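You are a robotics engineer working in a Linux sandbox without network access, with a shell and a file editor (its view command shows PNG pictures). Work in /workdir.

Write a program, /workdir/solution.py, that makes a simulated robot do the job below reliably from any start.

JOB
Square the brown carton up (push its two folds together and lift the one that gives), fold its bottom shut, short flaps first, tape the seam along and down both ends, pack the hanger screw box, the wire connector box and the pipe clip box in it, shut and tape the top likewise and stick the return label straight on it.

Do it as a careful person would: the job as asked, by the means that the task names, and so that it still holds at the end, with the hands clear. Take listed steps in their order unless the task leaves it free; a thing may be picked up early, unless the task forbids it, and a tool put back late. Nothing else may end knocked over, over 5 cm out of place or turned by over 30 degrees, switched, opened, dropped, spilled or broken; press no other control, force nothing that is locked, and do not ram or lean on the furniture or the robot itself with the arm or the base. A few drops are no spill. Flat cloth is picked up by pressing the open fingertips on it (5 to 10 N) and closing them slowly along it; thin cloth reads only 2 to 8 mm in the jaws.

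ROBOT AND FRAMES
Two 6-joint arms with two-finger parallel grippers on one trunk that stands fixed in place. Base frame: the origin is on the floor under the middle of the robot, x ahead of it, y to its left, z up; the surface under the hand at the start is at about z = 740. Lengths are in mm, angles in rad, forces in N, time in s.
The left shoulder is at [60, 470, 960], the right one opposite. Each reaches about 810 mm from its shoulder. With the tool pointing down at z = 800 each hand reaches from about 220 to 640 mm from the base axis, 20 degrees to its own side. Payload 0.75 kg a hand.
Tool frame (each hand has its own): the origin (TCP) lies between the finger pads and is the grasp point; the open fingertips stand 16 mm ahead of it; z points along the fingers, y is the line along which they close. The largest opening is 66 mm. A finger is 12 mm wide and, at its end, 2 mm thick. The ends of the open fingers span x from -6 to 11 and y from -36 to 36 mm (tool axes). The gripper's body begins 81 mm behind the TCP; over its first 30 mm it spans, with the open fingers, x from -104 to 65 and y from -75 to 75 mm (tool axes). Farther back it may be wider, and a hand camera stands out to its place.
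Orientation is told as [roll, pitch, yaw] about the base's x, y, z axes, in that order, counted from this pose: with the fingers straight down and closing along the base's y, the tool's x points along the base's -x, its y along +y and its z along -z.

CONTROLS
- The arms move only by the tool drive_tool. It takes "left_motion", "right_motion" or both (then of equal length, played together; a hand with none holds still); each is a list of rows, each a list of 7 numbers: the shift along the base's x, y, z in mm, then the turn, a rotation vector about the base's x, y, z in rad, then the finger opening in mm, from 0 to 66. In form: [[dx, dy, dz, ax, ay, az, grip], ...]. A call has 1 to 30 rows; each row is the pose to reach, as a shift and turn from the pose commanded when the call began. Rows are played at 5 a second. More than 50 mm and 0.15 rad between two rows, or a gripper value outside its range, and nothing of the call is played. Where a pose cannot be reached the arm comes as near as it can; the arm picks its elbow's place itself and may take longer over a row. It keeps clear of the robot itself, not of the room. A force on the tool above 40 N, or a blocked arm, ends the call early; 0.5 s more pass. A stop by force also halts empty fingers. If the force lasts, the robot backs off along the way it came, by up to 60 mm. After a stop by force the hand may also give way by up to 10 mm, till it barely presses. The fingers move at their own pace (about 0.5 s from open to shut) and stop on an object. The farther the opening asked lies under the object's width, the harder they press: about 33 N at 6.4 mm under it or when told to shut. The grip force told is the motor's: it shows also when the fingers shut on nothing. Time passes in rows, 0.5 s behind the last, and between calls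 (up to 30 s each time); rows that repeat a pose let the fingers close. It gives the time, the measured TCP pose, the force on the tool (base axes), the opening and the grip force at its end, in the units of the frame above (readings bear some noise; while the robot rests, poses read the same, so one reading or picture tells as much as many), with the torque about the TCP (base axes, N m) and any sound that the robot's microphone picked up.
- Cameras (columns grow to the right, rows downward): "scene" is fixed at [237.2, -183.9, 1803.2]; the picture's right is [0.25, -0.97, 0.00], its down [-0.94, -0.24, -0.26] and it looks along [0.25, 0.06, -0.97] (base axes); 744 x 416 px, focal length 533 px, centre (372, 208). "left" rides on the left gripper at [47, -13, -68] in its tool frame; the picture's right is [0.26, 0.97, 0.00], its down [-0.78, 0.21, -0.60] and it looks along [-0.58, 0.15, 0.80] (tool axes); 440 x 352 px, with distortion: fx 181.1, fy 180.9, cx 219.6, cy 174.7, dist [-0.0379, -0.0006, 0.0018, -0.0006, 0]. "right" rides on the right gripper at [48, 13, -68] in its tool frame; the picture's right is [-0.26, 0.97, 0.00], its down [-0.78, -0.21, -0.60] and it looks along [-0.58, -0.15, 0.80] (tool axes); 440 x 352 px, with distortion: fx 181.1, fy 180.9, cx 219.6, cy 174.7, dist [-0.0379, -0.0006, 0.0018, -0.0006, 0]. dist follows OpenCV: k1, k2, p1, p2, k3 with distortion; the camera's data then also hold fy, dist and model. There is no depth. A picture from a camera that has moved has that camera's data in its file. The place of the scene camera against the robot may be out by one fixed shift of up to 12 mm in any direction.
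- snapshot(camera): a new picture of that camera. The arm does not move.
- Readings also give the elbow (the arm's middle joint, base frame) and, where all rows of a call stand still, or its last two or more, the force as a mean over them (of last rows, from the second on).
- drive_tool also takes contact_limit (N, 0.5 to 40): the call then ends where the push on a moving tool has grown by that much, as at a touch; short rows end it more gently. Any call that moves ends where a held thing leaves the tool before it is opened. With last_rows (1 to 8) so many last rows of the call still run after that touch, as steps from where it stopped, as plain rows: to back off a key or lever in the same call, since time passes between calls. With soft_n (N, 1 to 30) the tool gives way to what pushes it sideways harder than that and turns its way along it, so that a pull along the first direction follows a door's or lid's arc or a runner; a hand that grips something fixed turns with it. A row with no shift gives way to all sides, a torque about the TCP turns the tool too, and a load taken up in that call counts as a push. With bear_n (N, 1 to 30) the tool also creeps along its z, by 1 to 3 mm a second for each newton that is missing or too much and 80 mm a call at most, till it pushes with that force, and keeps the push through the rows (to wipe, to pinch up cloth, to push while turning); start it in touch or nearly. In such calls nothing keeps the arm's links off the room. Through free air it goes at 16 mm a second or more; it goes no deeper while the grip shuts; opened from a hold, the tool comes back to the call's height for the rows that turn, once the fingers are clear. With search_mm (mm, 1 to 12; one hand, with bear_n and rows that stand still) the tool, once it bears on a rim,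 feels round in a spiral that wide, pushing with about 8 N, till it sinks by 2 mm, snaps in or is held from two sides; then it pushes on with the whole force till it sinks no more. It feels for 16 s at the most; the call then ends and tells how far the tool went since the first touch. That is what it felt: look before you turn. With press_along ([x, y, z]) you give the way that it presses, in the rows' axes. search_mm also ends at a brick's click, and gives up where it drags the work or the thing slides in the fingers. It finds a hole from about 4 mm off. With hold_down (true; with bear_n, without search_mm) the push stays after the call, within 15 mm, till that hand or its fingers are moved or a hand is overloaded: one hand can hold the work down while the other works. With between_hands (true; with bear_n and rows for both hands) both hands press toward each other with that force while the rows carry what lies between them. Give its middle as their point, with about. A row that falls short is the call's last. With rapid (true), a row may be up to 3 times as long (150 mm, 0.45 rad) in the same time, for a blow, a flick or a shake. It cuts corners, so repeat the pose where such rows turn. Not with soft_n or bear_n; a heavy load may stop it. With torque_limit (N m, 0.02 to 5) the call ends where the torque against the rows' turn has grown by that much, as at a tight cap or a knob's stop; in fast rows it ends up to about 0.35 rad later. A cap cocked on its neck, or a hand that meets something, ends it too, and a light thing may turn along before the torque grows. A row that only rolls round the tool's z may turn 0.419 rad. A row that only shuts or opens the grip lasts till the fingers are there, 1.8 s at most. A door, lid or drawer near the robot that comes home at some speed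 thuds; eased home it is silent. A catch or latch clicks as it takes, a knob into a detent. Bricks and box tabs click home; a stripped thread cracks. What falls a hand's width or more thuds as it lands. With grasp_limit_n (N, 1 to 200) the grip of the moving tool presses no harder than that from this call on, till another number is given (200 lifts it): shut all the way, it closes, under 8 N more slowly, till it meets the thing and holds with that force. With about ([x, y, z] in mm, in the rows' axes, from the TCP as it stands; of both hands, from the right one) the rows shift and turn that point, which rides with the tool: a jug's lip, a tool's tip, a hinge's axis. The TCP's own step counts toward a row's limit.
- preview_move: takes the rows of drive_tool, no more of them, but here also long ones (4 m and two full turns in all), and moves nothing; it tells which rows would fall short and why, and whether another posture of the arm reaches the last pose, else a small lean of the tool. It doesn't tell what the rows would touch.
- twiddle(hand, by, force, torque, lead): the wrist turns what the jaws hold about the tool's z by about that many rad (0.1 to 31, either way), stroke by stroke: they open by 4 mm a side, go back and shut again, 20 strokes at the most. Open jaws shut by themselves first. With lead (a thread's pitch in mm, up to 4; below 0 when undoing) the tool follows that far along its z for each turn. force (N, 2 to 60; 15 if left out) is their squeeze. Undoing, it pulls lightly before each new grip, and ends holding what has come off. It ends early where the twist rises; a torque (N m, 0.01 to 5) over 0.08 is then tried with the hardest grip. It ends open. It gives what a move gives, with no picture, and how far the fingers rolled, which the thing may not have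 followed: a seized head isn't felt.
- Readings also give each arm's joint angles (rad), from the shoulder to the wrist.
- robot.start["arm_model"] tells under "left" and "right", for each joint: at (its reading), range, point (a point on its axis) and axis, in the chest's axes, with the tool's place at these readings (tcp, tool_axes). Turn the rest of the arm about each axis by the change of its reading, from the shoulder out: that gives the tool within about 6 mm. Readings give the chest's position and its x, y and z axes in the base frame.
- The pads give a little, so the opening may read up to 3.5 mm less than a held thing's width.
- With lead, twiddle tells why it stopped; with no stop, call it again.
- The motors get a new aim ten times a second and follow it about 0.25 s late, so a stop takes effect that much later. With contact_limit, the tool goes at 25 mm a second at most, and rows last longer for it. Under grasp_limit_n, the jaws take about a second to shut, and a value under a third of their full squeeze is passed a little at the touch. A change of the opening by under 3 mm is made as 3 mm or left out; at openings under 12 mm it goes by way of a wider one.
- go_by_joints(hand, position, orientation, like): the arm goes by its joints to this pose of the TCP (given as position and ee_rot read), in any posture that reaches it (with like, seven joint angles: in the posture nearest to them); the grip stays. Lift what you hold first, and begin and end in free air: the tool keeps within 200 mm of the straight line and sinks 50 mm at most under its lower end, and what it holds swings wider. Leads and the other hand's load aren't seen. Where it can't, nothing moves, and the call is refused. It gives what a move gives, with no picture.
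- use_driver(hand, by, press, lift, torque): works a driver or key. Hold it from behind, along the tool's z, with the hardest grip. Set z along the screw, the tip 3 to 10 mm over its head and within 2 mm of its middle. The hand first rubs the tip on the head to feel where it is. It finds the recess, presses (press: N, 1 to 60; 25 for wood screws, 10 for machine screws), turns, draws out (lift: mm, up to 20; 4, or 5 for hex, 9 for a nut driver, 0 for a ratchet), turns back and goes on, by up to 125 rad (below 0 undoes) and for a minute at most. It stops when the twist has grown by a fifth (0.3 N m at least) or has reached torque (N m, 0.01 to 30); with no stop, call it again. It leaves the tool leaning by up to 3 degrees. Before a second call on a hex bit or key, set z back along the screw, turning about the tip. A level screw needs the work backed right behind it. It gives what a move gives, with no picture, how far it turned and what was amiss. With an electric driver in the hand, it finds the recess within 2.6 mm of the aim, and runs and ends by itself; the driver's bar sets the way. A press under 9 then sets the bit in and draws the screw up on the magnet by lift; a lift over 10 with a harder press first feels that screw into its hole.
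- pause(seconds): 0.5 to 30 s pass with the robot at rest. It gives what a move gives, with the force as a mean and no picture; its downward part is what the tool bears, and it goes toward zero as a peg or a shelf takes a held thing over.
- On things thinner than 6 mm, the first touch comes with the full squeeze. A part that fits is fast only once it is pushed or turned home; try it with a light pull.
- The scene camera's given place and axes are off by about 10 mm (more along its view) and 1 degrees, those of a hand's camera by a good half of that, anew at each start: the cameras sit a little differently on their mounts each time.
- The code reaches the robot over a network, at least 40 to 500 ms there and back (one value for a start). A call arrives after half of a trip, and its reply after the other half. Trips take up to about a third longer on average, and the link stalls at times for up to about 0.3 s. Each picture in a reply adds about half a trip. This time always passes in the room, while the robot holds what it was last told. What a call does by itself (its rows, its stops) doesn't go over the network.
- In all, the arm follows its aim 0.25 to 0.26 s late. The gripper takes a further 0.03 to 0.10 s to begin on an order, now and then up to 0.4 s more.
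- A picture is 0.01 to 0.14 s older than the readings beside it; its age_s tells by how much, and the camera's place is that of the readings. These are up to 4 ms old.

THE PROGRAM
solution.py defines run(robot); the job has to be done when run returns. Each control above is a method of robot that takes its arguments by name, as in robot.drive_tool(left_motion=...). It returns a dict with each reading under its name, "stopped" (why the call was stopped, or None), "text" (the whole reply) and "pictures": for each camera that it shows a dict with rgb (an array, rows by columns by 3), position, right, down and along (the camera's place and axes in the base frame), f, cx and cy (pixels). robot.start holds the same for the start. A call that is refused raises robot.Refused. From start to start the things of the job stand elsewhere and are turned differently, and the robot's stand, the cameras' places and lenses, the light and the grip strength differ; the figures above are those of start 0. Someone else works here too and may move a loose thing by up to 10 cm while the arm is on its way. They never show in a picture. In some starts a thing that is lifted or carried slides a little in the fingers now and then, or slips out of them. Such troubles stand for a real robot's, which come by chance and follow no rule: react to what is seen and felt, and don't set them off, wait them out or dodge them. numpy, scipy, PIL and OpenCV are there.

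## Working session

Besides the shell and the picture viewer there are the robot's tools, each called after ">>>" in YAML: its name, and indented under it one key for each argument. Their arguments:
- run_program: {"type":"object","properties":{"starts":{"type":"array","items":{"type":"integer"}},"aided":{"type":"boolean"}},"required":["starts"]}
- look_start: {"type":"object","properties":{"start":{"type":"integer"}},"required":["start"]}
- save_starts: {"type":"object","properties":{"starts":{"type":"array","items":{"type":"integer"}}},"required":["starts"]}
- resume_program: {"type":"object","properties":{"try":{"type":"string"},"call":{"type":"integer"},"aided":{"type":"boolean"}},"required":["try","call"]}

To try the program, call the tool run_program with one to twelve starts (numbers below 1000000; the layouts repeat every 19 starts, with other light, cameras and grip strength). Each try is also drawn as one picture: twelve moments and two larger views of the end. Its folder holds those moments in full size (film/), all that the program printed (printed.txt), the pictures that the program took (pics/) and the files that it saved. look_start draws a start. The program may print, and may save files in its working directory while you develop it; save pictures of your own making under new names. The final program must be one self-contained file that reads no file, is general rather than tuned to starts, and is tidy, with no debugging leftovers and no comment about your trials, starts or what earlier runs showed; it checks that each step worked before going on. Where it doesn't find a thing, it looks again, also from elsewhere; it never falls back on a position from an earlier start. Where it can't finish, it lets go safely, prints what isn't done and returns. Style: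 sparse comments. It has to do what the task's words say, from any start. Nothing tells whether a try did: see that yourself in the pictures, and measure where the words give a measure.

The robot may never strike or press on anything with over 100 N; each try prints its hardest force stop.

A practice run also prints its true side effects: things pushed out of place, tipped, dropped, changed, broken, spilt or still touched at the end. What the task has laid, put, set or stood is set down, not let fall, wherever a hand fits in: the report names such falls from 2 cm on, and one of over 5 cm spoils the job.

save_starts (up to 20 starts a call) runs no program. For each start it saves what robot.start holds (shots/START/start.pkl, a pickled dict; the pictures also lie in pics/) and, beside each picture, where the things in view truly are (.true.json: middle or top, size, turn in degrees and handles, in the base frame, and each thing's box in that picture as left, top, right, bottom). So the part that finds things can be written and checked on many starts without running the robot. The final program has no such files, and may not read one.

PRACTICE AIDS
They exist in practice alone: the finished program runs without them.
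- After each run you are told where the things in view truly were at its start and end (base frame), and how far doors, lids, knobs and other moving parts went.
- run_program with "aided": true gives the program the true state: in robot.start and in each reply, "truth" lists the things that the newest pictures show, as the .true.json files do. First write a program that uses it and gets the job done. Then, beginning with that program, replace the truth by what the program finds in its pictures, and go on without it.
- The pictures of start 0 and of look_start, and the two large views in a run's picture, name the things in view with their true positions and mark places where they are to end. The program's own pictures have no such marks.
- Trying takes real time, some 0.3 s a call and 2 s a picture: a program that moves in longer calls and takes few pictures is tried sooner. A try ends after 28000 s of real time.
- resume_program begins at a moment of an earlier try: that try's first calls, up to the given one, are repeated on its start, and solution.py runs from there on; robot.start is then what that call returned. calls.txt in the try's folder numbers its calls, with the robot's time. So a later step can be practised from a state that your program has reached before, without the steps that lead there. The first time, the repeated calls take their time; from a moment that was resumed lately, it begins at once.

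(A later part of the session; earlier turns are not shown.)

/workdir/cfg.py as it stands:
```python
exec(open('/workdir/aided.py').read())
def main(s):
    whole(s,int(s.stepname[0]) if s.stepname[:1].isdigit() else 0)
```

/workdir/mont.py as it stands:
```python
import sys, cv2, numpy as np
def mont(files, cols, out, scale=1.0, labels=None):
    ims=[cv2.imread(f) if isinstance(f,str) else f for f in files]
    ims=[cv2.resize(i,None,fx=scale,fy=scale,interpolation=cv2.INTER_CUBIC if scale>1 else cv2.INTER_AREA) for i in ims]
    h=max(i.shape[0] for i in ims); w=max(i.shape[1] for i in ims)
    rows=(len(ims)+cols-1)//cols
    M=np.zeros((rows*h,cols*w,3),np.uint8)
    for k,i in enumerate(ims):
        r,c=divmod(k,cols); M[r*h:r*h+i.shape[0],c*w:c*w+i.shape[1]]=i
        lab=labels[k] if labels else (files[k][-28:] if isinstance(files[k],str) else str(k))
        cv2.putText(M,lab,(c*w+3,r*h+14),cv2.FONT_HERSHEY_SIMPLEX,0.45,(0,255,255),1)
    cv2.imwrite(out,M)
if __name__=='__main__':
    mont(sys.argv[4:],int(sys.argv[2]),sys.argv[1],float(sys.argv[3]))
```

```bash
cd /workdir && cat aided.py && cat dev.py && cat tl.py
```

```text
class Aided(Job):
    """Own perception throughout; the truth, where there is one, is only logged."""
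    watch=0
    def snap(s,c): return s.view(c)
    def has(s,n): return n in getattr(s,'seen',())
    def tstand(s):
        T={n:s.truth[n] for n in s.seen}; g=s.carton; cs=[]
        for n,t in T.items():
            if n.endswith('flap') and n.split()[0] in('front','back') and 'axis' in t and abs(t['axis'][2])<.2:
                pv=vec(*t['pivot']); az=wrap(azimuth(t['axis'])-90,180)+90; f=heading(az-90); cs.append((pv-np.sign((pv-g.c)@f)*87*f,az))
        if not cs: return None,{}
        k=Thing(level(np.mean([c for c,_ in cs],0),g.c[2]),np.mean([a for _,a in cs])); ang={}
        for n in FLAPS:
            m=f"{n} {'bottom' if g.c[2]>850 else 'top'} flap"
            if m in T:
                d=k.local(vec(*T[m]['pivot'])); ang[('left' if d[0]>0 else 'right') if n in('left','right') else ('back' if d[1]>0 else 'front')]=T[m]['now']
        return k,ang
    def shear(s): T=s.truth; return [T[k]['now'] if k!='back wall' else 180-T[k]['now'] for k in ('left wall','right wall','back wall') if s.has(k)][:1]
    def see_standing(s,*free,**kw):
        g=s.carton
        try: super().see_standing(*free,**kw)
        finally:
            k=s.carton; t,ang=s.tstand()
            log('  standing',I(k.c),'%.0f'%k.az,'moved',I((k.c-g.c)[:2]),'err',I([*(k.c-t.c)[:2],k.az-t.az]) if t else '?',' '.join(f"{n[0]}{'*'*(n in free)}{s.flaps[n]:.0f}/{ang.get(n,np.nan):.0f}".replace('/nan','') for n in FLAPS),s.shear())
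        return k
    def see_lying(s,wide=True):
        try: super().see_lying(wide)
        finally:
            k=s.carton; t=s.truth['inside'] if s.has('inside') else None
            log('  lying',I(k.c),'%.0f'%k.az,'ang %.0f'%s.wall_angle,s.shear(),'err',I([*(k.c-vec(*t['top'])-45*heading(t['yaw']+90))[:2],wrap(k.az-t['yaw']-180)]) if t else '?')
        return k
    def survey(s):
        super().survey(); log('  edges',I(s.edges),'carton',I(s.carton.c),'%.0f'%s.carton.az,'label',I(s.label.c),'%.0f'%s.label.az,'gun',I(s.gun.c),'%.0f'%s.gun.az,[I(b.c[:2]) for b in s.boxes.values()])
    def tgun(s,hand):
        t=s.truth['red tape gun']; c=vec(*t['centre']); h=vec(*t['handles'][0]); a=unit(c-h); R=s.pose(hand)[1]
        w=unit(np.cross(a,-SIDE[hand]*R[:,1])); u=turn(w,-10.3)@a; return h,np.stack([u,np.cross(w,u),w],1)
    def gst(s,tag,hand):
        txt=''
        if s.watch and s.truth:
            s.snap('scene'); k=s.tstand()[0]
            if s.has('red tape gun'):
                k=s.tk=k or getattr(s,'tk',s.carton); o,A=s.tgun(hand); txt=f"true {I(k.local(o+A@ROLLER_AT)*(SIDE[hand],1,1))} slope {np.degrees(np.arctan2(-A[2,0],-SIDE[hand]*A[:,0]@k.e)):.0f} carton {I([*s.carton.local(k.c)[:2],k.az-s.carton.az])}"
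        log('  ',str((tuple(round(x) for x in tag[0]),tag[1])),'est',I(s.roller(hand)),txt,'g%.0f'%s.opening(hand),*(('holder',I(s.carton.local(s.tip(HANDS[hand=='left']))),I(s.carton.axes@s.force(HANDS[hand=='left'])),'F',I(s.carton.axes@s.force(hand))) if s.watch else ()))
    def gpose(s,hand):
        if not(s.watch and s.truth): return
        s.snap('right')
        if s.has('red tape gun'):
            o,A=s.tgun(hand); R=s.pose(hand)[1]; log('   gun',hand,'true lean %.0f'%np.degrees(np.arctan2(A[:,0]@R[:,0],A[:,0]@R[:,2])),'off',I((o-s.tip(hand))@A),'held',I(s.held),'g%.0f'%s.opening(hand))
    def lab(s,tag):
        if not(s.watch and s.truth): return
        s.snap('scene'); k=s.tstand()[0] or s.carton
        if s.has('return label'): t=s.truth['return label']; log('  ',tag,I(k.local(vec(*t['centre']))),'yaw',round(wrap(t['yaw']+90-k.az,180)),'tilt',t['tilt'],s.sounds); s.sounds.clear()
def whole(job,first=0,last=99):
    for i,(words,*step) in list(enumerate(job.steps()))[first:last]:
        job.mark(f'{i} {words}')
        if not job.persist(*step): log('GAVE UP'); job.give_up(); return
    log('ALL DONE')
"""Harness: logging, truth, saving and resuming. Not part of the final program."""
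import sys, os, glob, pickle, json, time, traceback, types
import numpy as np
np.set_printoptions(precision=1, suppress=True, linewidth=220)
def source(): return '\n\n'.join(open(f).read() for f in sorted(glob.glob('/workdir/src/[a-z]_*.py')))
def load():
    m=types.ModuleType('sol'); sys.modules['sol']=m
    for f in sorted(glob.glob('/workdir/src/[a-z]_*.py')): exec(compile(open(f).read(),f,'exec'),m.__dict__)
    return m
def key(r): return '%.1f_%.0f_%.0f'%(r['clock'],r['left_position'][0],r['right_position'][0])
def run(robot):
    import cv2; cv2.setNumThreads(1)
    S=load(); cfg={}
    exec(compile(open('/workdir/cfg.py').read(),'cfg','exec'),S.__dict__)
    logf=open('log.txt','a'); t0=time.time()
    def log(*a): print(*[np.round(x,1) if isinstance(x,(float,np.ndarray)) else x for x in a],file=logf,flush=True)
    S.log=log; S.print=log
    I=lambda v:'('+','.join('%.0f'%x for x in v)+')'
    S.I=I
    class Dev(S.Aided if hasattr(S,'Aided') else S.Job):
        n=0; npic=0; verbose=True
        def call(s,control,**a):
            before={h:s.pose(h) for h in S.HANDS}
            t1=time.time(); c1=s.read['clock']; r=super().call(control,**a); s.n+=1; print(control,len(a.get('left_motion',a.get('right_motion',[]))),'bear_n' in a,round(s.read['clock']-c1,2),round(time.time()-t1,2),file=open('times.txt','a'))
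            if 'truth' in r and control=='snapshot':
                s.seen=[t['name'].replace('brown carton ','') for t in r['truth']]
                s.truth={**s.truth,**dict(zip(s.seen,r['truth']))}
            if control=='snapshot':
                s.npic+=1; c=a['camera']; who=[f.name for f in traceback.extract_stack() if f.filename.startswith('/workdir/src') or f.filename=='cfg']
                pic={k:v for k,v in r['pictures'][c].items() if k!='rgb'}
                import cv2; os.makedirs('p',exist_ok=True); cv2.imwrite(f'p/{s.n:04d}_{c}.png',r['pictures'][c]['rgb'][...,::-1])
                v=S.View.of({**pic,'rgb':r['pictures'][c]['rgb']}); v=v if s.camera is None else v.moved(s.camera[:3],s.camera[3:]) if c=='scene' else v.carried(s.reading(c),s.pose(c),s.errors[c][6:])
                pickle.dump(dict(view=(v.eye,v.axes,v.focal,v.centre),carton=hasattr(s,'carton') and (s.carton.c,s.carton.az),flaps=dict(s.flaps),held=getattr(s,'held',None),pic=pic,truth=r.get('truth'),who=who,pose={h:s.pose(h) for h in S.HANDS},jaws=dict(s.jaws),step=s.stepname),open(f'p/{s.n:04d}_{c}.pkl','wb'))
            if control=='drive_tool':
                ex={k:v for k,v in r.items() if k not in ('clock','stopped','text','pictures','truth','chest position','chest axes') and not k.startswith(('left_','right_')) and 'joints allow' not in k and 'stop' not in k}
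                txt=''
                for h in S.HANDS:
                    if h+'_motion' in a:
                        want=s.cmd[h][0]+np.array(a[h+'_motion'][-1][:3])
                        txt+=f" {h[0].upper()}{I(s.pose(h)[0])} lag{I(want-s.pose(h)[0])} F{I(s.force(h))} g{s.opening(h):.0f}"
                opt=''.join(f' {k[:4]}{v}' for k,v in a.items() if k in('bear_n','contact_limit'))
                bad=(' !!'+r['stopped'][:70] if r['stopped'] else '')+(' '+str(ex)[:150] if ex else '')
                print(f'#{s.n}{txt}{opt}{bad}',file=logf,flush=True)
            return r
    if robot.start['clock']>0:
        want=[float(x) for x in key(robot.start).split('_')]
        fs=sorted([f for f in glob.glob('/workdir/runs/*_start%s/st_*.pkl'%open('/workdir/resume.txt').read().strip()) if np.allclose([float(x) for x in f[:-4].split('_')[-3:]],want,atol=np.array([1.5,12,12]))],key=os.path.getmtime)
        if not fs: raise SystemExit('no state '+key(robot.start))
        job=Dev.__new__(Dev); job.__dict__.update(pickle.load(open(fs[-1],'rb'))); job.robot=robot; job.read=robot.start; job.__dict__.setdefault('unsure',set(S.HANDS))
    else:
        job=Dev(robot); job.truth={t['name'].replace('brown carton ',''):t for t in robot.start.get('truth',[])}; job.seen=list(job.truth); job.stepname=''
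    def mark(name):
        job.stepname=name
        pickle.dump({k:v for k,v in job.__dict__.items() if k not in('robot','mark','play')},open(f'st_{job.n}_{key(job.read)}.pkl','wb'))
        log(f'== {name} @call {job.n} pics {job.npic} clock {job.read["clock"]:.0f} real {time.time()-t0:.0f} cpu {time.process_time():.0f}')
    job.mark=mark
    try: S.main(job)
    except Exception: log(traceback.format_exc()[-900:])
    mark('end')
"""Test data loader."""
import cv2,numpy as np,pickle,glob,os,json
from mont import mont
np.set_printoptions(precision=1,suppress=True,linewidth=200)
def load(f):
    if not f.endswith('.pkl'): f=glob.glob('/workdir/runs/'+f.split('/')[0]+'/p/'+f.split('/')[1]+'*.pkl')[0]
    d=pickle.load(open(f,'rb')); d['pic']['rgb']=cv2.imread(f[:-4]+'.png')[...,::-1].copy(); d['file']=f
    d['T']={t['name'].replace('brown carton ',''):t for t in d['truth'] or []}; d['cam']=f[:-4].split('_')[-1]
    return d
def proj(pic,p):
    d=(np.asarray(p,float)-pic['position'])@np.array([pic['right'],pic['down'],pic['along']]).T
    return d[...,:2]/d[...,2:]*pic['f']+(pic['cx'],pic['cy'])
def crop(im,c,r,s):
    cx,cy=int(c[0]),int(c[1]); i=cv2.copyMakeBorder(im,400,400,400,400,0)
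    return cv2.resize(i[cy+400-r:cy+400+r,cx+400-r:cx+400+r],None,fx=s,fy=s,interpolation=cv2.INTER_CUBIC)

if os.path.exists('/workdir/v/a.png'): os.remove('/workdir/v/a.png')
import dev,time
S=dev.load()
def true_standing(d,guess):
    T=d['T']; cs=[]
    for n,t in T.items():
        if n.endswith('flap') and 'axis' in t and abs(t['axis'][2])<.2:
            pv=np.array(t['pivot'],float); a=S.azimuth(t['axis']); long=n.split()[0] in('front','back')
            if long:
                az=S.wrap(a-90,180)+90; f=S.heading(az-90); cs.append((pv-np.sign((pv-guess.c)@f)*87*f,az))
    if not cs: return None,{}
    k=S.Thing(np.mean([c for c,_ in cs],0),np.mean([a for _,a in cs])); ang={}
    up='bottom' if guess.c[2]>850 else 'top'
    for n in ('left','right','front','back'):
        m=f'{n} {up} flap'
        if m in T:
            q=k.local(np.array(T[m]['pivot'])); ang[('left' if q[0]>0 else 'right') if n in('left','right') else ('back' if q[1]>0 else 'front')]=T[m]['now']
    return k,ang
def overlay(v,faces,s=1):
    im=v.rgb[...,::-1].copy(); c=v.paint(faces); im[c>=S.EDGES]=(0,0,255); return im
def grey(a,lo=-1,hi=1): return cv2.applyColorMap(np.clip((a-lo)/(hi-lo)*255,0,255).astype(np.uint8),cv2.COLORMAP_TURBO)
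def calib(run):
    r=int(run.split('start')[1].split('/')[0]); return pickle.load(open(f'/workdir/v/c_{r}.pkl','rb')) if os.path.exists(f'/workdir/v/c_{r}.pkl') else (np.zeros(6),{h:np.zeros(12) for h in S.HANDS})
def cview(d):
    """calibrated view of a saved picture"""
    if 'view' in d: return S.View(d['pic']['rgb'] if 'dist' not in d['pic'] else S.View.of(d['pic']).rgb,*d['view'])
    cam,err=calib(d['file']); v=S.View.of(d['pic']); h=d['cam']
    if h=='scene': return v.moved(cam[:3],cam[3:])
    return v.carried(d['pose'][h],S.offset_pose(h,d['pose'][h],err[h][:6]),err[h][6:])
def top(v,k,z,w,h,g=.5):
    e,f=np.meshgrid(np.arange(-w/2,w/2,g),np.arange(-h/2,h/2,g))
    return v.sample(v.rgb,S.level(k.c,z)+e[...,None]*k.e+f[...,None]*k.f)
```

```bash
cd /workdir && cat src/a_base.py
```

```text
"""Erect, tape, pack, shut and label a carton with two arms (mm, degrees, N)."""
import itertools
import math

import cv2
import numpy as np
from scipy.optimize import least_squares

X, Y, Z = np.eye(3)
HANDS = ('left', 'right')
SIDE = {'left': 1, 'right': -1}
DOWN = np.diag([-1., 1, -1])
TABLE = 740.
TIP, WRIST = 16., 199.7
UPPER, FORE, CRANK = np.hypot(300, 60), 300., np.arctan2(60, 300)
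RANGE = np.array([[-3.05, 3.05], [-1.81, 1.22], [.04, 3.1], [-3.05, 3.05], [.1, 2.19], [-3.05, 3.05]])
SHOULDER = {h: np.array([60., 470 * SIDE[h], 960]) for h in HANDS}


class Failed(Exception):
    """A step that did not work out."""


# ---------------------------------------------------------------- geometry

def vec(*a):
    return np.array(a, float)


def norm(v):
    return float(np.linalg.norm(v))


def unit(v):
    return v / np.linalg.norm(v)


def sin(a):
    return np.sin(np.radians(a))


def cos(a):
    return np.cos(np.radians(a))


def wrap(a, period=360):
    return (a + period / 2) % period - period / 2


def heading(a):
    return vec(cos(a), sin(a), 0)


def azimuth(v):
    return np.degrees(np.arctan2(v[1], v[0]))


def level(p, z):
    return vec(p[0], p[1], z)


def rotation(v):
    return cv2.Rodrigues(np.array(v, float))[0]


def turn(axis, a):
    return rotation(axis * np.radians(a))


def rotvec(R):
    v = vec(R[2, 1] - R[1, 2], R[0, 2] - R[2, 0], R[1, 0] - R[0, 1]) / 2
    s, c = norm(v), (np.trace(R) - 1) / 2
    return v * np.arctan2(s, c) / s if s > 1e-9 else cv2.Rodrigues(R)[0].ravel()


def aim(az, tilt, roll=0):
    """Tool that points down, swung up by tilt toward az; at roll 0 its camera is underneath."""
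    return turn(Z, az) @ turn(-Y, tilt) @ DOWN @ turn(Z, roll)


def tip_at(p, R):
    return p - TIP * R[:, 2], R


def joints(hand, p, R):
    """Joint angles for a tool pose; a pose too far away gets the stretched arm."""
    w = p - WRIST * R[:, 2] - SHOULDER[hand]
    d = np.clip(norm(w), 30, UPPER + FORE - .01)
    waist, rise = np.arctan2(w[1], w[0]), np.arctan2(norm(w[:2]), w[2])
    upper = rise - np.arccos((d * d + UPPER ** 2 - FORE ** 2) / (2 * d * UPPER)) - CRANK
    fore = rise + np.arccos((d * d + FORE ** 2 - UPPER ** 2) / (2 * d * FORE))
    M = (rotation(Z * waist) @ rotation(Y * fore)).T @ R
    return vec(waist, upper, fore - upper, np.arctan2(M[1, 2], M[0, 2]),
               np.arccos(np.clip(M[2, 2], -1, 1)), np.arctan2(M[2, 1], -M[2, 0]))


def tool_pose(hand, q):
    p, R = SHOULDER[hand], np.eye(3)
    links = (0 * Z, vec(60, 0, 300), FORE * Z, 0 * Z, 0 * Z, WRIST * Z)
    for axis, link, a in zip((Z, Y, Y, Z, Y, Z), links, q):
        R = R @ rotation(axis * a)
        p = p + R @ link
    return p, R


def offset_pose(hand, pose, offsets):
    """The pose with every joint turned on by its offset."""
    q = joints(hand, *pose)
    (p0, R0), (p1, R1) = tool_pose(hand, q), tool_pose(hand, q + offsets)
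    return pose[0] + p1 - p0, R1 @ R0.T @ pose[1]


def stretch(hand, p, R):
    return norm(p - WRIST * R[:, 2] - SHOULDER[hand])


def reaches(hand, p, R, limit=592):
    q = joints(hand, p, R)
    return stretch(hand, p, R) < limit and np.all(q > RANGE[:, 0] + .06) and np.all(q < RANGE[:, 1] - .06)


def within_reach(hand, p, R, limit=596):
    """The pose, drawn level toward the shoulder as far as the arm needs."""
    w = p - WRIST * R[:, 2] - SHOULDER[hand]
    over = norm(w[:2]) - np.sqrt(max(limit ** 2 - w[2] ** 2, 0))
    return p - max(over, 0) * unit(level(w, 0)), R


def blend(a, b, t):
    return a[0] + t * (b[0] - a[0]), rotation(t * rotvec(b[1] @ a[1].T)) @ a[1]


def row_count(a, b, step, swing):
    return max(1, int(np.ceil(max(norm(b[0] - a[0]) / step, norm(rotvec(b[1] @ a[1].T)) / swing))))


# ---------------------------------------------------------------- moving

HOME = {'left': (vec(290, 470, 1090), DOWN), 'right': (vec(260, -570, 1090), DOWN)}


class Arms:
    """Keeps track of the commanded poses and turns poses into rows; the joints' offsets are allowed for."""

    def __init__(self, robot):
        self.robot, self.read = robot, robot.start
        self.errors = {h: np.zeros(12) for h in HANDS}
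        self.cmd = {h: self.pose(h) for h in HANDS}
        self.jaws = {h: 66. for h in HANDS}
        self.sounds, self.unsure, self.stopped = [], set(), None

    def call(self, control, **args):
        reply = getattr(self.robot, control)(**args)
        if 'left_position' in reply:
            self.read = reply
        if reply.get('heard'):
            self.sounds.append(str(reply['heard']))
        return reply

    def wait(self, seconds):
        self.call('pause', seconds=seconds)

    def as_read(self, hand, pose):
        return offset_pose(hand, pose, -self.errors[hand][:6])

    def as_true(self, hand, pose):
        return offset_pose(hand, pose, self.errors[hand][:6])

    def reading(self, hand):
        r, p, y = self.read[hand + '_ee_rot']
        return vec(*self.read[hand + '_position']), rotation(Z * y) @ rotation(Y * p) @ rotation(X * r) @ DOWN

    def pose(self, hand):
        return self.as_true(hand, self.reading(hand))

    def tip(self, hand):
        p, R = self.pose(hand)
        return p + TIP * R[:, 2]

    def opening(self, hand):
        return self.read[hand + '_opening']

    def force(self, hand):
        return vec(*self.read[hand + '_ft_force'])

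    def sync(self, *hands):
        for h in hands:
            self.cmd[h] = self.pose(h)
            self.unsure.add(h)

    def play(self, paths, **options):
        """Drive through lists of read poses, one a row after the first; False if the robot stopped short."""
        now = {h: path[0] for h, path in paths.items()}
        for i in range(1, max(map(len, paths.values())), 30):
            part = {h: path[i:i + 30] for h, path in paths.items()}
            rows = {h + '_motion': [[*map(float, p - now[h][0]), *map(float, rotvec(R @ now[h][1].T)), float(self.jaws[h])]
                                    for p, R in part[h]] for h in part}
            reply = self.call('drive_tool', **rows, **options)
            self.stopped = reply['stopped']
            if self.stopped or any('out of reach' in key for key in reply):
                self.sync(*part)
                return False
            for h in part:
                p, R = part[h][-1]
                if 'bear_n' in options and 'between_hands' not in options:
                    d = unit(vec(*options['press_along']))
                    p = p + d * ((self.reading(h)[0] - p) @ d)
                    self.unsure.add(h)
                now[h] = p, R
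                self.cmd[h] = self.as_true(h, now[h])
        return True

    def go(self, ways, step=35, swing=.12, rest=0, **options):
        """Straight lines through the given poses of each hand, in step with each other."""
        ways = {h: [self.as_read(h, pose) for pose in [self.cmd[h]] + (way if isinstance(way, list) else [way])]
                for h, way in ways.items()}
        paths = {h: way[:1] for h, way in ways.items()}
        for k in range(1, max(len(way) for way in ways.values())):
            legs = {h: (way[min(k - 1, len(way) - 1)], way[min(k, len(way) - 1)]) for h, way in ways.items()}
            n = max(row_count(*leg, step, swing) for leg in legs.values())
            for h, leg in legs.items():
                paths[h] += [blend(*leg, j / n) for j in range(1, n + 1)]
        return self.play({h: path + path[-1:] * rest for h, path in paths.items()}, **options)

    def shift(self, hand, by, **options):
        p, R = self.cmd[hand]
        return self.go({hand: within_reach(hand, p + by, R)}, **options)

    def lift(self, hand, height):
        """Up, and in from full stretch, where the elbow's friction would read as a great force."""
        p, R = self.cmd[hand]
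        return self.go({hand: within_reach(hand, p + height * Z, R, 562)}, step=20)

    def travel(self, ways):
        """Through free air, evenly in the joints, so that no joint runs into its stop, but never sagging below the straight way."""
        paths = {}
        for h, way in ways.items():
            paths[h], a = [], joints(h, *self.cmd[h])
            wrist = vec(*self.read[h + '_joint angles'][4:]) * (-SIDE[h], 1, -SIDE[h])
            a[3:] = wrist + min((wrap(q - wrist, 2 * np.pi) for q in (a[3:], a[3:] * (1, -1, 1) + (np.pi, 0, np.pi))), key=norm)
            for goal in way if isinstance(way, list) else [way]:
                b = joints(h, *within_reach(h, *goal))
                fine = [tool_pose(h, a + t * (b - a)) for t in np.linspace(0, 1, 13)]
                n = max(row_count(u, v, 44 / 12, .135 / 12) for u, v in zip(fine, fine[1:]))
                for t in np.arange(1, n + 1) / n:
                    p, R = tool_pose(h, a + t * (b - a))
                    paths[h].append(within_reach(h, level(p, max(p[2], (1 - t) * fine[0][0][2] + t * fine[-1][0][2])), R, 600))
                a = b
        if not self.go(paths, step=49, swing=.148):
            raise Failed('an arm was stopped on its way')

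    def home(self, *hands):
        self.travel({h: HOME[h] for h in hands or HANDS})
        for h in self.unsure & set(hands or HANDS):
            self.call('go_by_joints', hand=h, position=list(HOME[h][0]), orientation=[0, 0, 0])
            self.cmd[h] = self.as_true(h, HOME[h])
            self.unsure.remove(h)

    def settle(self, goals, tolerance=2.5, tries=2):
        """Take out the lag of the soft joints."""
        for _ in range(tries):
            off = {h: goal[0] - self.pose(h)[0] for h, goal in goals.items()}
            if max(map(norm, off.values())) < tolerance:
                break
            self.go({h: within_reach(h, self.cmd[h][0] + off[h] * min(1, 30 / (norm(off[h]) + .1)),
                                     goals[h][1] @ self.pose(h)[1].T @ self.cmd[h][1], 603) for h in goals})

    def land(self, hand, p, R):
        """Come down to a pose from above, allowing for the lag that shows on the way."""
        self.go({hand: within_reach(hand, p + 36 * Z, R)}, step=22)
        for _ in range(2):
            off = p - self.pose(hand)[0]
            if norm(off) > 4:
                self.shift(hand, off, step=12)

    def grip(self, hand, width, force=200, rows=3):
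        self.jaws[hand] = width
        self.go({hand: self.cmd[hand]}, rest=rows, grasp_limit_n=force)

    def press(self, hand, force, along=-Z, tries=5, **options):
        """Creep until the tool bears on something with that force."""
        for _ in range(tries):
            before = self.pose(hand)[0]
            self.go({hand: self.cmd[hand]}, rest=9, bear_n=force, press_along=list(map(float, along)), **options)
            if (self.pose(hand)[0] - before) @ along < 2:
                return True
        return False

    def track(self, ways, lead=None, most=.18, **options):
        """Follow poses one call each, leading with the waist by as much as it lags."""
        lead = lead or dict.fromkeys(ways, 0.)
        for poses in zip(*ways.values()):
            goals = dict(zip(ways, poses))
            swung = {h: within_reach(h, SHOULDER[h] + rotation(Z * lead[h]) @ (p - SHOULDER[h]),
                                     rotation(Z * lead[h]) @ R, 602) for h, (p, R) in goals.items()}
            if not self.go(swung, **options):
                break
            for h, (p, R) in goals.items():
                arm = level(p - SHOULDER[h], 0)
                lead[h] = np.clip(lead[h] + .9 * (p - self.pose(h)[0]) @ np.cross(Z, arm) / (arm @ arm), -most, most)
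        return lead
```

```bash
cd /workdir && cat src/c_eyes.py src/b_world.py
```

```text
# ---------------------------------------------------------------- looking

# Fingertip places of both hands, then azimuth, tilt and roll, for the pictures that calibrate the cameras.
LOOKS = (((340, 60, 1030), (340, -640, 1025), 0, 12, 0), ((450, 250, 870), (450, -400, 870), 20, 10, 0),
         ((400, 110, 900), (400, -200, 900), 90, 0, 0), ((400, 90, 880), (400, -190, 880), 90, 45, 0),
         ((330, 0, 1000), (330, -200, 1000), 90, 60, 180))


class Eyes(Arms):
    """Finds the things and keeps track of them."""

    def __init__(self, robot):
        super().__init__(robot)
        self.camera = self.edges = None
        self.boxes, self.flaps, self.wall_angle = {}, dict.fromkeys(FLAPS, 0), 2

    def view(self, camera):
        view = View.of(self.call('snapshot', camera=camera)['pictures'][camera])
        if self.camera is None:
            return view
        if camera == 'scene':
            return view.moved(self.camera[:3], self.camera[3:])
        return view.carried(self.reading(camera), self.pose(camera), self.errors[camera][6:])

    def calibrate(self):
        self.jaws.update(left=66, right=66)
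        self.home()
        scene, shots = self.view('scene'), {h: [(self.view(h), self.reading(h))] for h in HANDS}
        for *tips, az, tilt, roll in LOOKS:
            self.travel({h: tip_at(vec(*tip), aim(-SIDE[h] * az, tilt, SIDE[h] * roll)) for h, tip in zip(HANDS, tips)})
            for h in HANDS:
                shots[h].append((self.view(h), self.reading(h)))
        self.home()
        x, y, az, _ = find_flat(scene, scene.blank())[1]
        points, flat = ground(), Thing(Thing((x, y, TABLE), az).at(-83), az, (408, 274, 9))
        points[..., 2] += 9 * (flat.distance(points) == 0)
        self.camera, self.errors = calibrate(scene, shots, points)
        self.cmd = {h: self.as_true(h, self.cmd[h]) for h in HANDS}

    def survey(self):
        if self.camera is None:
            self.calibrate()
        scene = self.view('scene')
        self.edges = self.edges or find_edges(scene, self.look_down(vec(400, 220, TABLE)))
        fit, (x, y, az, _) = find_flat(scene, scene.blank())
        if fit < LEAST_FIT:
            raise Failed('the carton is not to be seen')
        self.carton, self.empty = Thing((x, y, TABLE + CARD), az), scene.blank()
        self.remember(scene, lying_faces(scene, x, y, az, 2), True)
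        self.see_label()
        self.see_boxes(*BOXES)
        self.see_gun()
        self.home()

    def remember(self, scene, faces, first=False):
        """Keep a picture of the table without the carton; later, only lit wood is added to it."""
        old, new = self.empty.tones(1.), scene.tones(1.)
        better = bare_wood(new) & (~bare_wood(old) | (new[0] > old[0] + .06))
        take = (cv2.dilate(scene.paint(faces), disc(5)) == 0) & (better | first)
        self.empty.rgb[take] = scene.rgb[take]

    def on_table(self, p):
        return (p[..., 0] > self.edges[0] - 15) & (p[..., 0] < FAR_LIMIT) & (p[..., 1] < self.edges[1] + 20)

    def look_down(self, spot):
        """A picture of a spot on the table from the nearer hand, which then leaves again."""
        hand, tilt = HANDS[int(spot[1] < -60)], np.interp(spot[0], (380, 620), (0, 25))
        self.jaws[hand] = 66
        self.travel({hand: (level(spot - (20 + 5 * tilt) * X, 1040), aim(0, tilt))})
        view = self.view(hand)
        self.home(hand)
        return view

    def see_label(self):
        for spot in None, (570, 40), (570, -100):
            self.label = find_label(self.look_down(vec(*spot, TABLE)) if spot else self.view('scene'), self.on_table)
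            if self.label:
                self.feeder = Thing(level(self.label.at(14), TABLE), self.label.az, FEEDER)
                return self.label
        raise Failed('the label is not to be seen')

    def box_in(self, view, name, centre, span, others):
        return find_box(view, name, centre, span,
                        lambda p: self.on_table(p) & np.all([t.distance(p) > 12 for t in (self.feeder, *others)], 0))

    def see_boxes(self, *names):
        """Look over the whole table; where glare washes a colour out, a hand looks again from close by."""
        found, view, tried = dict.fromkeys(names, (0, None)), self.view('scene'), []
        sweep = [vec(x, y, TABLE) for x in (320, 500) for y in (-130, 90, 310)]
        while view:
            for name in sorted(names, key=TINTS.get):
                others = [box for other, (share, box) in found.items() if other != name and share > SURE_BOX]
                others += [box for other, box in self.boxes.items() if other not in names]
                if found[name][0] <= SURE_BOX:
                    found[name] = max(found[name], self.box_in(view, name, vec(450, 80, TABLE), 860, others), key=lambda fit: fit[0])
            unsure = [box.c for share, box in found.values() if share <= SURE_BOX and box]
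            spots = [p for p in unsure + sweep if all(norm(p - q) > 70 for q in tried)]
            tried += spots[:1]
            view = spots and min(share for share, _ in found.values()) <= SURE_BOX and self.look_down(spots[0])
        for name, (share, box) in found.items():
            if share < LEAST_BOX:
                raise Failed(f'the {name} is not to be seen')
            self.boxes[name] = box

    def see_box(self, hand, name):
        others = [box for other, box in self.boxes.items() if other != name]
        share, box = self.box_in(self.view(hand), name, self.boxes[name].c, 400, others)
        there = share > (LEAST_BOX if norm(box.c - self.boxes[name].c) < 20 else SURE_BOX)
        if there:
            self.boxes[name] = box
        else:
            self.shift(hand, 100 * Z)
            self.home(hand)
            self.see_boxes(*self.boxes)
        return there

    def see_gun(self):
        self.jaws['right'] = 66
        for y in -640, -500, -780:
            self.travel({'right': (vec(340, y, 1040), aim(0, 12))})
            gun = find_gun(self.view('right'))
            if gun:
                self.gun = gun
                return gun
        raise Failed('the tape gun is not to be seen')

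    def see_held_gun(self, hand, *cameras):
        held = fit_hanging([self.view(camera) for camera in cameras], hand, self.pose(hand), self.held)
        if held is not None:
            self.held = held
        origin, axes = hanging_gun(hand, (0 * Z, np.eye(3)), *self.held)
        self.nose = origin + axes @ ROLLER_AT

    def see_handle(self):
        return handle_distance(self.view('right'), self.pose('right'))

    def see_lying(self, wide=True):
        scene, k = self.view('scene'), self.carton
        fit, x = fit_lying(scene, self.empty, vec(*k.c[:2], k.az, self.wall_angle), wide)
        if fit < LEAST_FIT * (1 if wide else .3):
            raise Failed('the carton is not where it lay')
        self.carton, self.wall_angle = Thing((x[0], x[1], TABLE + CARD), x[2]), max(x[3], 0)
        if wide:
            self.remember(scene, lying_faces(scene, *x))
        return self.carton

    def see_standing(self, *free, hidden=False):
        scene, k = self.view('scene'), self.carton
        fit, x = fit_standing(scene, self.empty, k.c[2], vec(*k.c[:2], k.az, 0, *self.flaps.values()), free)
        log('fit', round(fit)) if fit < 1.5 * LEAST_FIT else 0
        if fit < LEAST_FIT * (.3 if hidden else 1):
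            raise Failed('the carton is not where it stood')
        self.carton = Thing((x[0], x[1], k.c[2]), x[2])
        self.flaps.update({flap: angle for flap, angle in zip(FLAPS, x[4:]) if flap in free})
        self.remember(scene, standing_faces(scene, k.c[2], *x))
        return self.carton

    def bare_halves(self):
        """The hands whose half of the seam, or whose end, lacks tape."""
        k, scene = self.see_standing(), self.view('scene')
        self.jaws.update(left=66, right=66)
        self.travel({h: (k.at(SIDE[h] * 215, 0, 105), aim(k.az + 90 + 90 * SIDE[h], 38)) for h in HANDS})
        bare = [h for h in HANDS if not taped([scene, self.view(h)], k, SIDE[h])]
        self.home()
        return bare
# ---------------------------------------------------------------- the things

LENGTH, WIDTH, WALL, FLAP, CARD = 240., 170., 94., 85., 4.
ON_FLAPS, ON_BOTTOM = TABLE + 135, TABLE + 53
BOXES = {'hanger screw box': (105, 55, 40), 'wire connector box': (85, 52, 40), 'pipe clip box': (80, 50, 36)}
FEEDER, LABEL, GUN = (145, 118, 75), (114, 76), (330, 125, 65)
FLAPS = ('left', 'right', 'front', 'back')
FAR_LIMIT, ROBOT_FRONT = 690., 200.
LABEL_HEIGHT, LABEL_PLACE, DROOP, TOP_FACE = TABLE + 75, -41., 31, 54.
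# Balls (x, y, z, radius) that wrap the open hand, in its tool frame.
HAND_BALLS = np.array([(0, s * y, z, r) for s in (1, -1) for y, z, r in ((36, 12, 5), (42, -12, 12), (48, -50, 22), (55, -97, 22))]
                      + [(45, 0, -85, 22), (-80, 0, -102, 26), (0, 0, -140, 35), (0, 0, -200, 40)], float)


class Thing:
    """Something on the table: e points along it, f across it."""

    def __init__(self, c, az, size=None):
        self.c, self.az, self.size = vec(*c), az, size
        c, s = math.cos(math.radians(az)), math.sin(math.radians(az))
        self.axes = np.array([[c, s, 0], [s, -c, 0], [0, 0, 1]])
        self.e, self.f = self.axes[:2]

    def at(self, e=0., f=0., z=0.):
        return self.c + e * self.e + f * self.f + z * Z

    def local(self, p):
        return (p - self.c) @ self.axes.T

    def outline(self):
        return np.array([self.at(i * self.size[0] / 2, j * self.size[1] / 2) for i in np.linspace(-1, 1, 9)
                         for j in np.linspace(-1, 1, 5)])

    def distance(self, p):
        d = self.local(p)
        over = np.stack([abs(d[..., 0]) - self.size[0] / 2, abs(d[..., 1]) - self.size[1] / 2,
                         p[..., 2] - TABLE - self.size[2]], -1)
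        return np.linalg.norm(np.maximum(over, 0), axis=-1)


TOP = Thing((0, 0, TABLE), 0, (4000, 4000, 0))
PLATFORM = Thing((0, 0, TABLE), 0, (2 * ROBOT_FRONT, 1400, 95))


def gun_parts(gun):
    """Handle, frame and roll."""
    return [Thing(gun.at(e, f), gun.az, size) for e, f, size in ((-93, 17, (135, 32, 48)), (45, 18, (220, 95, 60)), (30, -6, (100, 112, 60)))]


def hand_gap(p, R, things):
    balls = p + HAND_BALLS[:, :3] @ R.T
    return min([(t.distance(balls) - HAND_BALLS[:, 3]).min() for t in things], default=99)


def flap_point(k, flap, radius, angle, along=0., off=5.):
    """On the outer face of an upper flap of the standing carton; angle 90 is shut."""
    out, half, hinge, side = {'left': (k.e, LENGTH / 2 + 1, 47, k.f), 'right': (-k.e, LENGTH / 2 + 1, 47, k.f),
                              'front': (-k.f, WIDTH / 2 + 1, 51.5, k.e), 'back': (k.f, WIDTH / 2 + 1, 51.5, k.e)}[flap]
    return (k.c + half * out + hinge * Z + along * side + radius * (cos(angle) * Z - sin(angle) * out)
            + off * (cos(angle) * out + sin(angle) * Z))


# What each stage needs round the carton: rectangles (e0, e1, f0, f1) that must be free above a height,
# places (e, f, z) that each wrist must reach, the ends of its middle line, and their good and least distance
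# from the table's edge.
FOOT = (-130, 130, -90, 90, 0)
STAGES = {
    'square': dict(free=[(-290, 134, -138, 138, 0), (0, 198, -138, 138, 50), (0, 270, -20, 20, 0),
                         (170, 250, -105, 65, 50), (-430, 0, -40, 40, 0)],
                   left=[(290, 0, 895), (370, 0, 830)], right=[(-70, 0, 1060), (-190, 0, 1110), (-450, 0, 900)],
                   ends=(-300, 150), margin=(42, 17), wish=None),
    'bottom': dict(free=[FOOT, (-290, 290, -30, 30, 45)],
                   left=[(218, 83, 1150), (221, -115, 1170), (150, 0, 1110)],
                   right=[(-91, -87, 1180), (-87, 46, 1150), (-497, -164, 930), (-340, 0, 875)],
                   ends=(-120, 120), margin=(108, 42), wish=(395, -60, 90)),
    'top': dict(free=[FOOT, (-400, 340, -45, 35, 45)],
                left=[(210, 100, 1040), (221, -115, 1090), (24, 0, 975), (0, -24, 1020), (90, 0, 1160)],
                right=[(-91, -87, 1100), (-87, 46, 1070), (-497, -164, 850), (-340, 0, 815)],
                ends=(-120, 120), margin=(105, 42), wish=(395, 0, 90)),
}


def zone_gaps(centres, az, zones, points):
    """Least distance of points (x, y, top) from the zones, for each carton place."""
    d = points[None, :, :2] - centres[:, None, :2]
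    e, f = d @ heading(az)[:2], d @ heading(az - 90)[:2]
    gaps = [np.where(points[:, 2] > TABLE + z, np.maximum(np.maximum(e0 - e, e - e1), np.maximum(f0 - f, f - f1)), 99).min(1)
            for e0, e1, f0, f1, z in zones]
    return np.min(gaps, 0)


def outlines(things):
    return np.array([level(p, TABLE + t.size[2]) for t in things for p in t.outline()])


def place_costs(need, things, edges, now, centres, az, lane=None):
    """How awkward each place of the carton is for a stage; with a lane to keep free, it is slid there."""
    (edge, left_edge), points = edges, outlines(things)
    wish = need['wish'] or (*now.c[:2], 90)
    cost = (.0005 if lane else .004) * np.sum((centres[:, :2] - wish[:2]) ** 2, 1) + (.05 if lane else .3) * (az - wish[2]) ** 2
    gap = zone_gaps(centres, az, need['free'], points)
    if lane:
        gap = np.minimum(gap, zone_gaps(centres, az, [FOOT], outlines([lane])) + 15)
        for t in .3, .6:
            gap = np.minimum(gap, zone_gaps(now.c + t * (centres - now.c), now.az + t * (az - now.az), [FOOT], points) + 10)
    cost += .25 * np.maximum(0, 40 - gap) ** 2 + 12 * np.maximum(0, 15 - gap) ** 2
    for h in HANDS:
        for e, f, z in need[h]:
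            wrist = centres + e * heading(az) + f * heading(az - 90) + z * Z
            cost += np.maximum(0, np.linalg.norm(wrist - SHOULDER[h], axis=1) - 565) ** 2
            cost += (z < 920) * np.maximum(0, ROBOT_FRONT + 100 + f / 2 - wrist[:, 0]) ** 2
    near, far = sorted(end * cos(az) for end in need['ends'])
    for margin, weight in zip(need['margin'], (.6, 12)):
        cost += weight * np.maximum(0, edge + margin - near - centres[:, 0]) ** 2
    cost += np.maximum(0, ROBOT_FRONT + 150 - near / (2 if need['wish'] else 1) - centres[:, 0]) ** 2
    cost += np.maximum(0, centres[:, 0] + 150 + far - FAR_LIMIT) ** 2
    return cost + .5 * np.maximum(0, centres[:, 1] + (135 if lane else 265) - left_edge) ** 2


def plan_place(need, things, edges, now, lane=None, turns=None):
    """The least cost and its place."""
    centres = np.array([(x, y, 0.) for x in np.arange(330, 560, 5) for y in np.arange(-380, 300 if lane else 120, 10)])
    if turns is None:
        turns = range(70, 111, 10) if lane else range(80, 111, 5) if need['wish'] else range(75, 126, 5)
    costs = np.array([place_costs(need, things, edges, now, centres, az, lane) for az in turns])
    i, j = np.unravel_index(costs.argmin(), costs.shape)
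    return costs[i, j], Thing(centres[j], turns[i])


def label_grip(label, skew, roll, back=0):
    return tip_at(label.at(-40) - back * heading(label.az + skew), aim(label.az + skew, 72, roll))


def plan_label(label, things, edges, now):
    """Which hand takes the label, how, and where the carton must stand to let it."""
    plans = []
    for hand, skew, roll in itertools.product(HANDS, (0, 15, -15, 30, -30), (90, -90)):
        s, other = SIDE[hand], HANDS[hand == 'left']
        poses = [label_grip(label, skew, roll, back) for back in (0, 45)]
        if all(reaches(hand, *pose) for pose in poses):
            p, R = poses[1]
            lane = Thing(p - 105 * R[:, 2] - 20 * R[:, 0], label.az + skew, (200, 170, 100))
            need = {'free': [FOOT, (-330, 330, -45, 35, 45)], 'ends': (-120, 120), 'margin': (92, 42), 'wish': (*now.c[:2], now.az),
                    hand: [(s * (39 + 205 * cos(skew)), LABEL_PLACE - s * 205 * sin(skew), 940), (s * 350, 0, 880)],
                    other: [(-s * 110, LABEL_PLACE, 1005), (-s * 350, 0, 880)]}
            cost, place = plan_place(need, things, edges, now, lane)
            lay = [tip_at(place.at(s * 30, LABEL_PLACE, ON_BOTTOM + 100), aim(place.az + 90 + 90 * s + skew + a, 72, roll)) for a in (-8, 8)]
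            cost += 2000 * sum(not reaches(hand, *pose, 700) for pose in lay)
            plans.append((cost + .15 * skew ** 2 + max(0, stretch(hand, *poses[0]) - 565) ** 2, hand, skew, roll, place))
    if not plans:
        raise Failed('the label is out of reach')
    return min(plans, key=lambda plan: plan[0])
```

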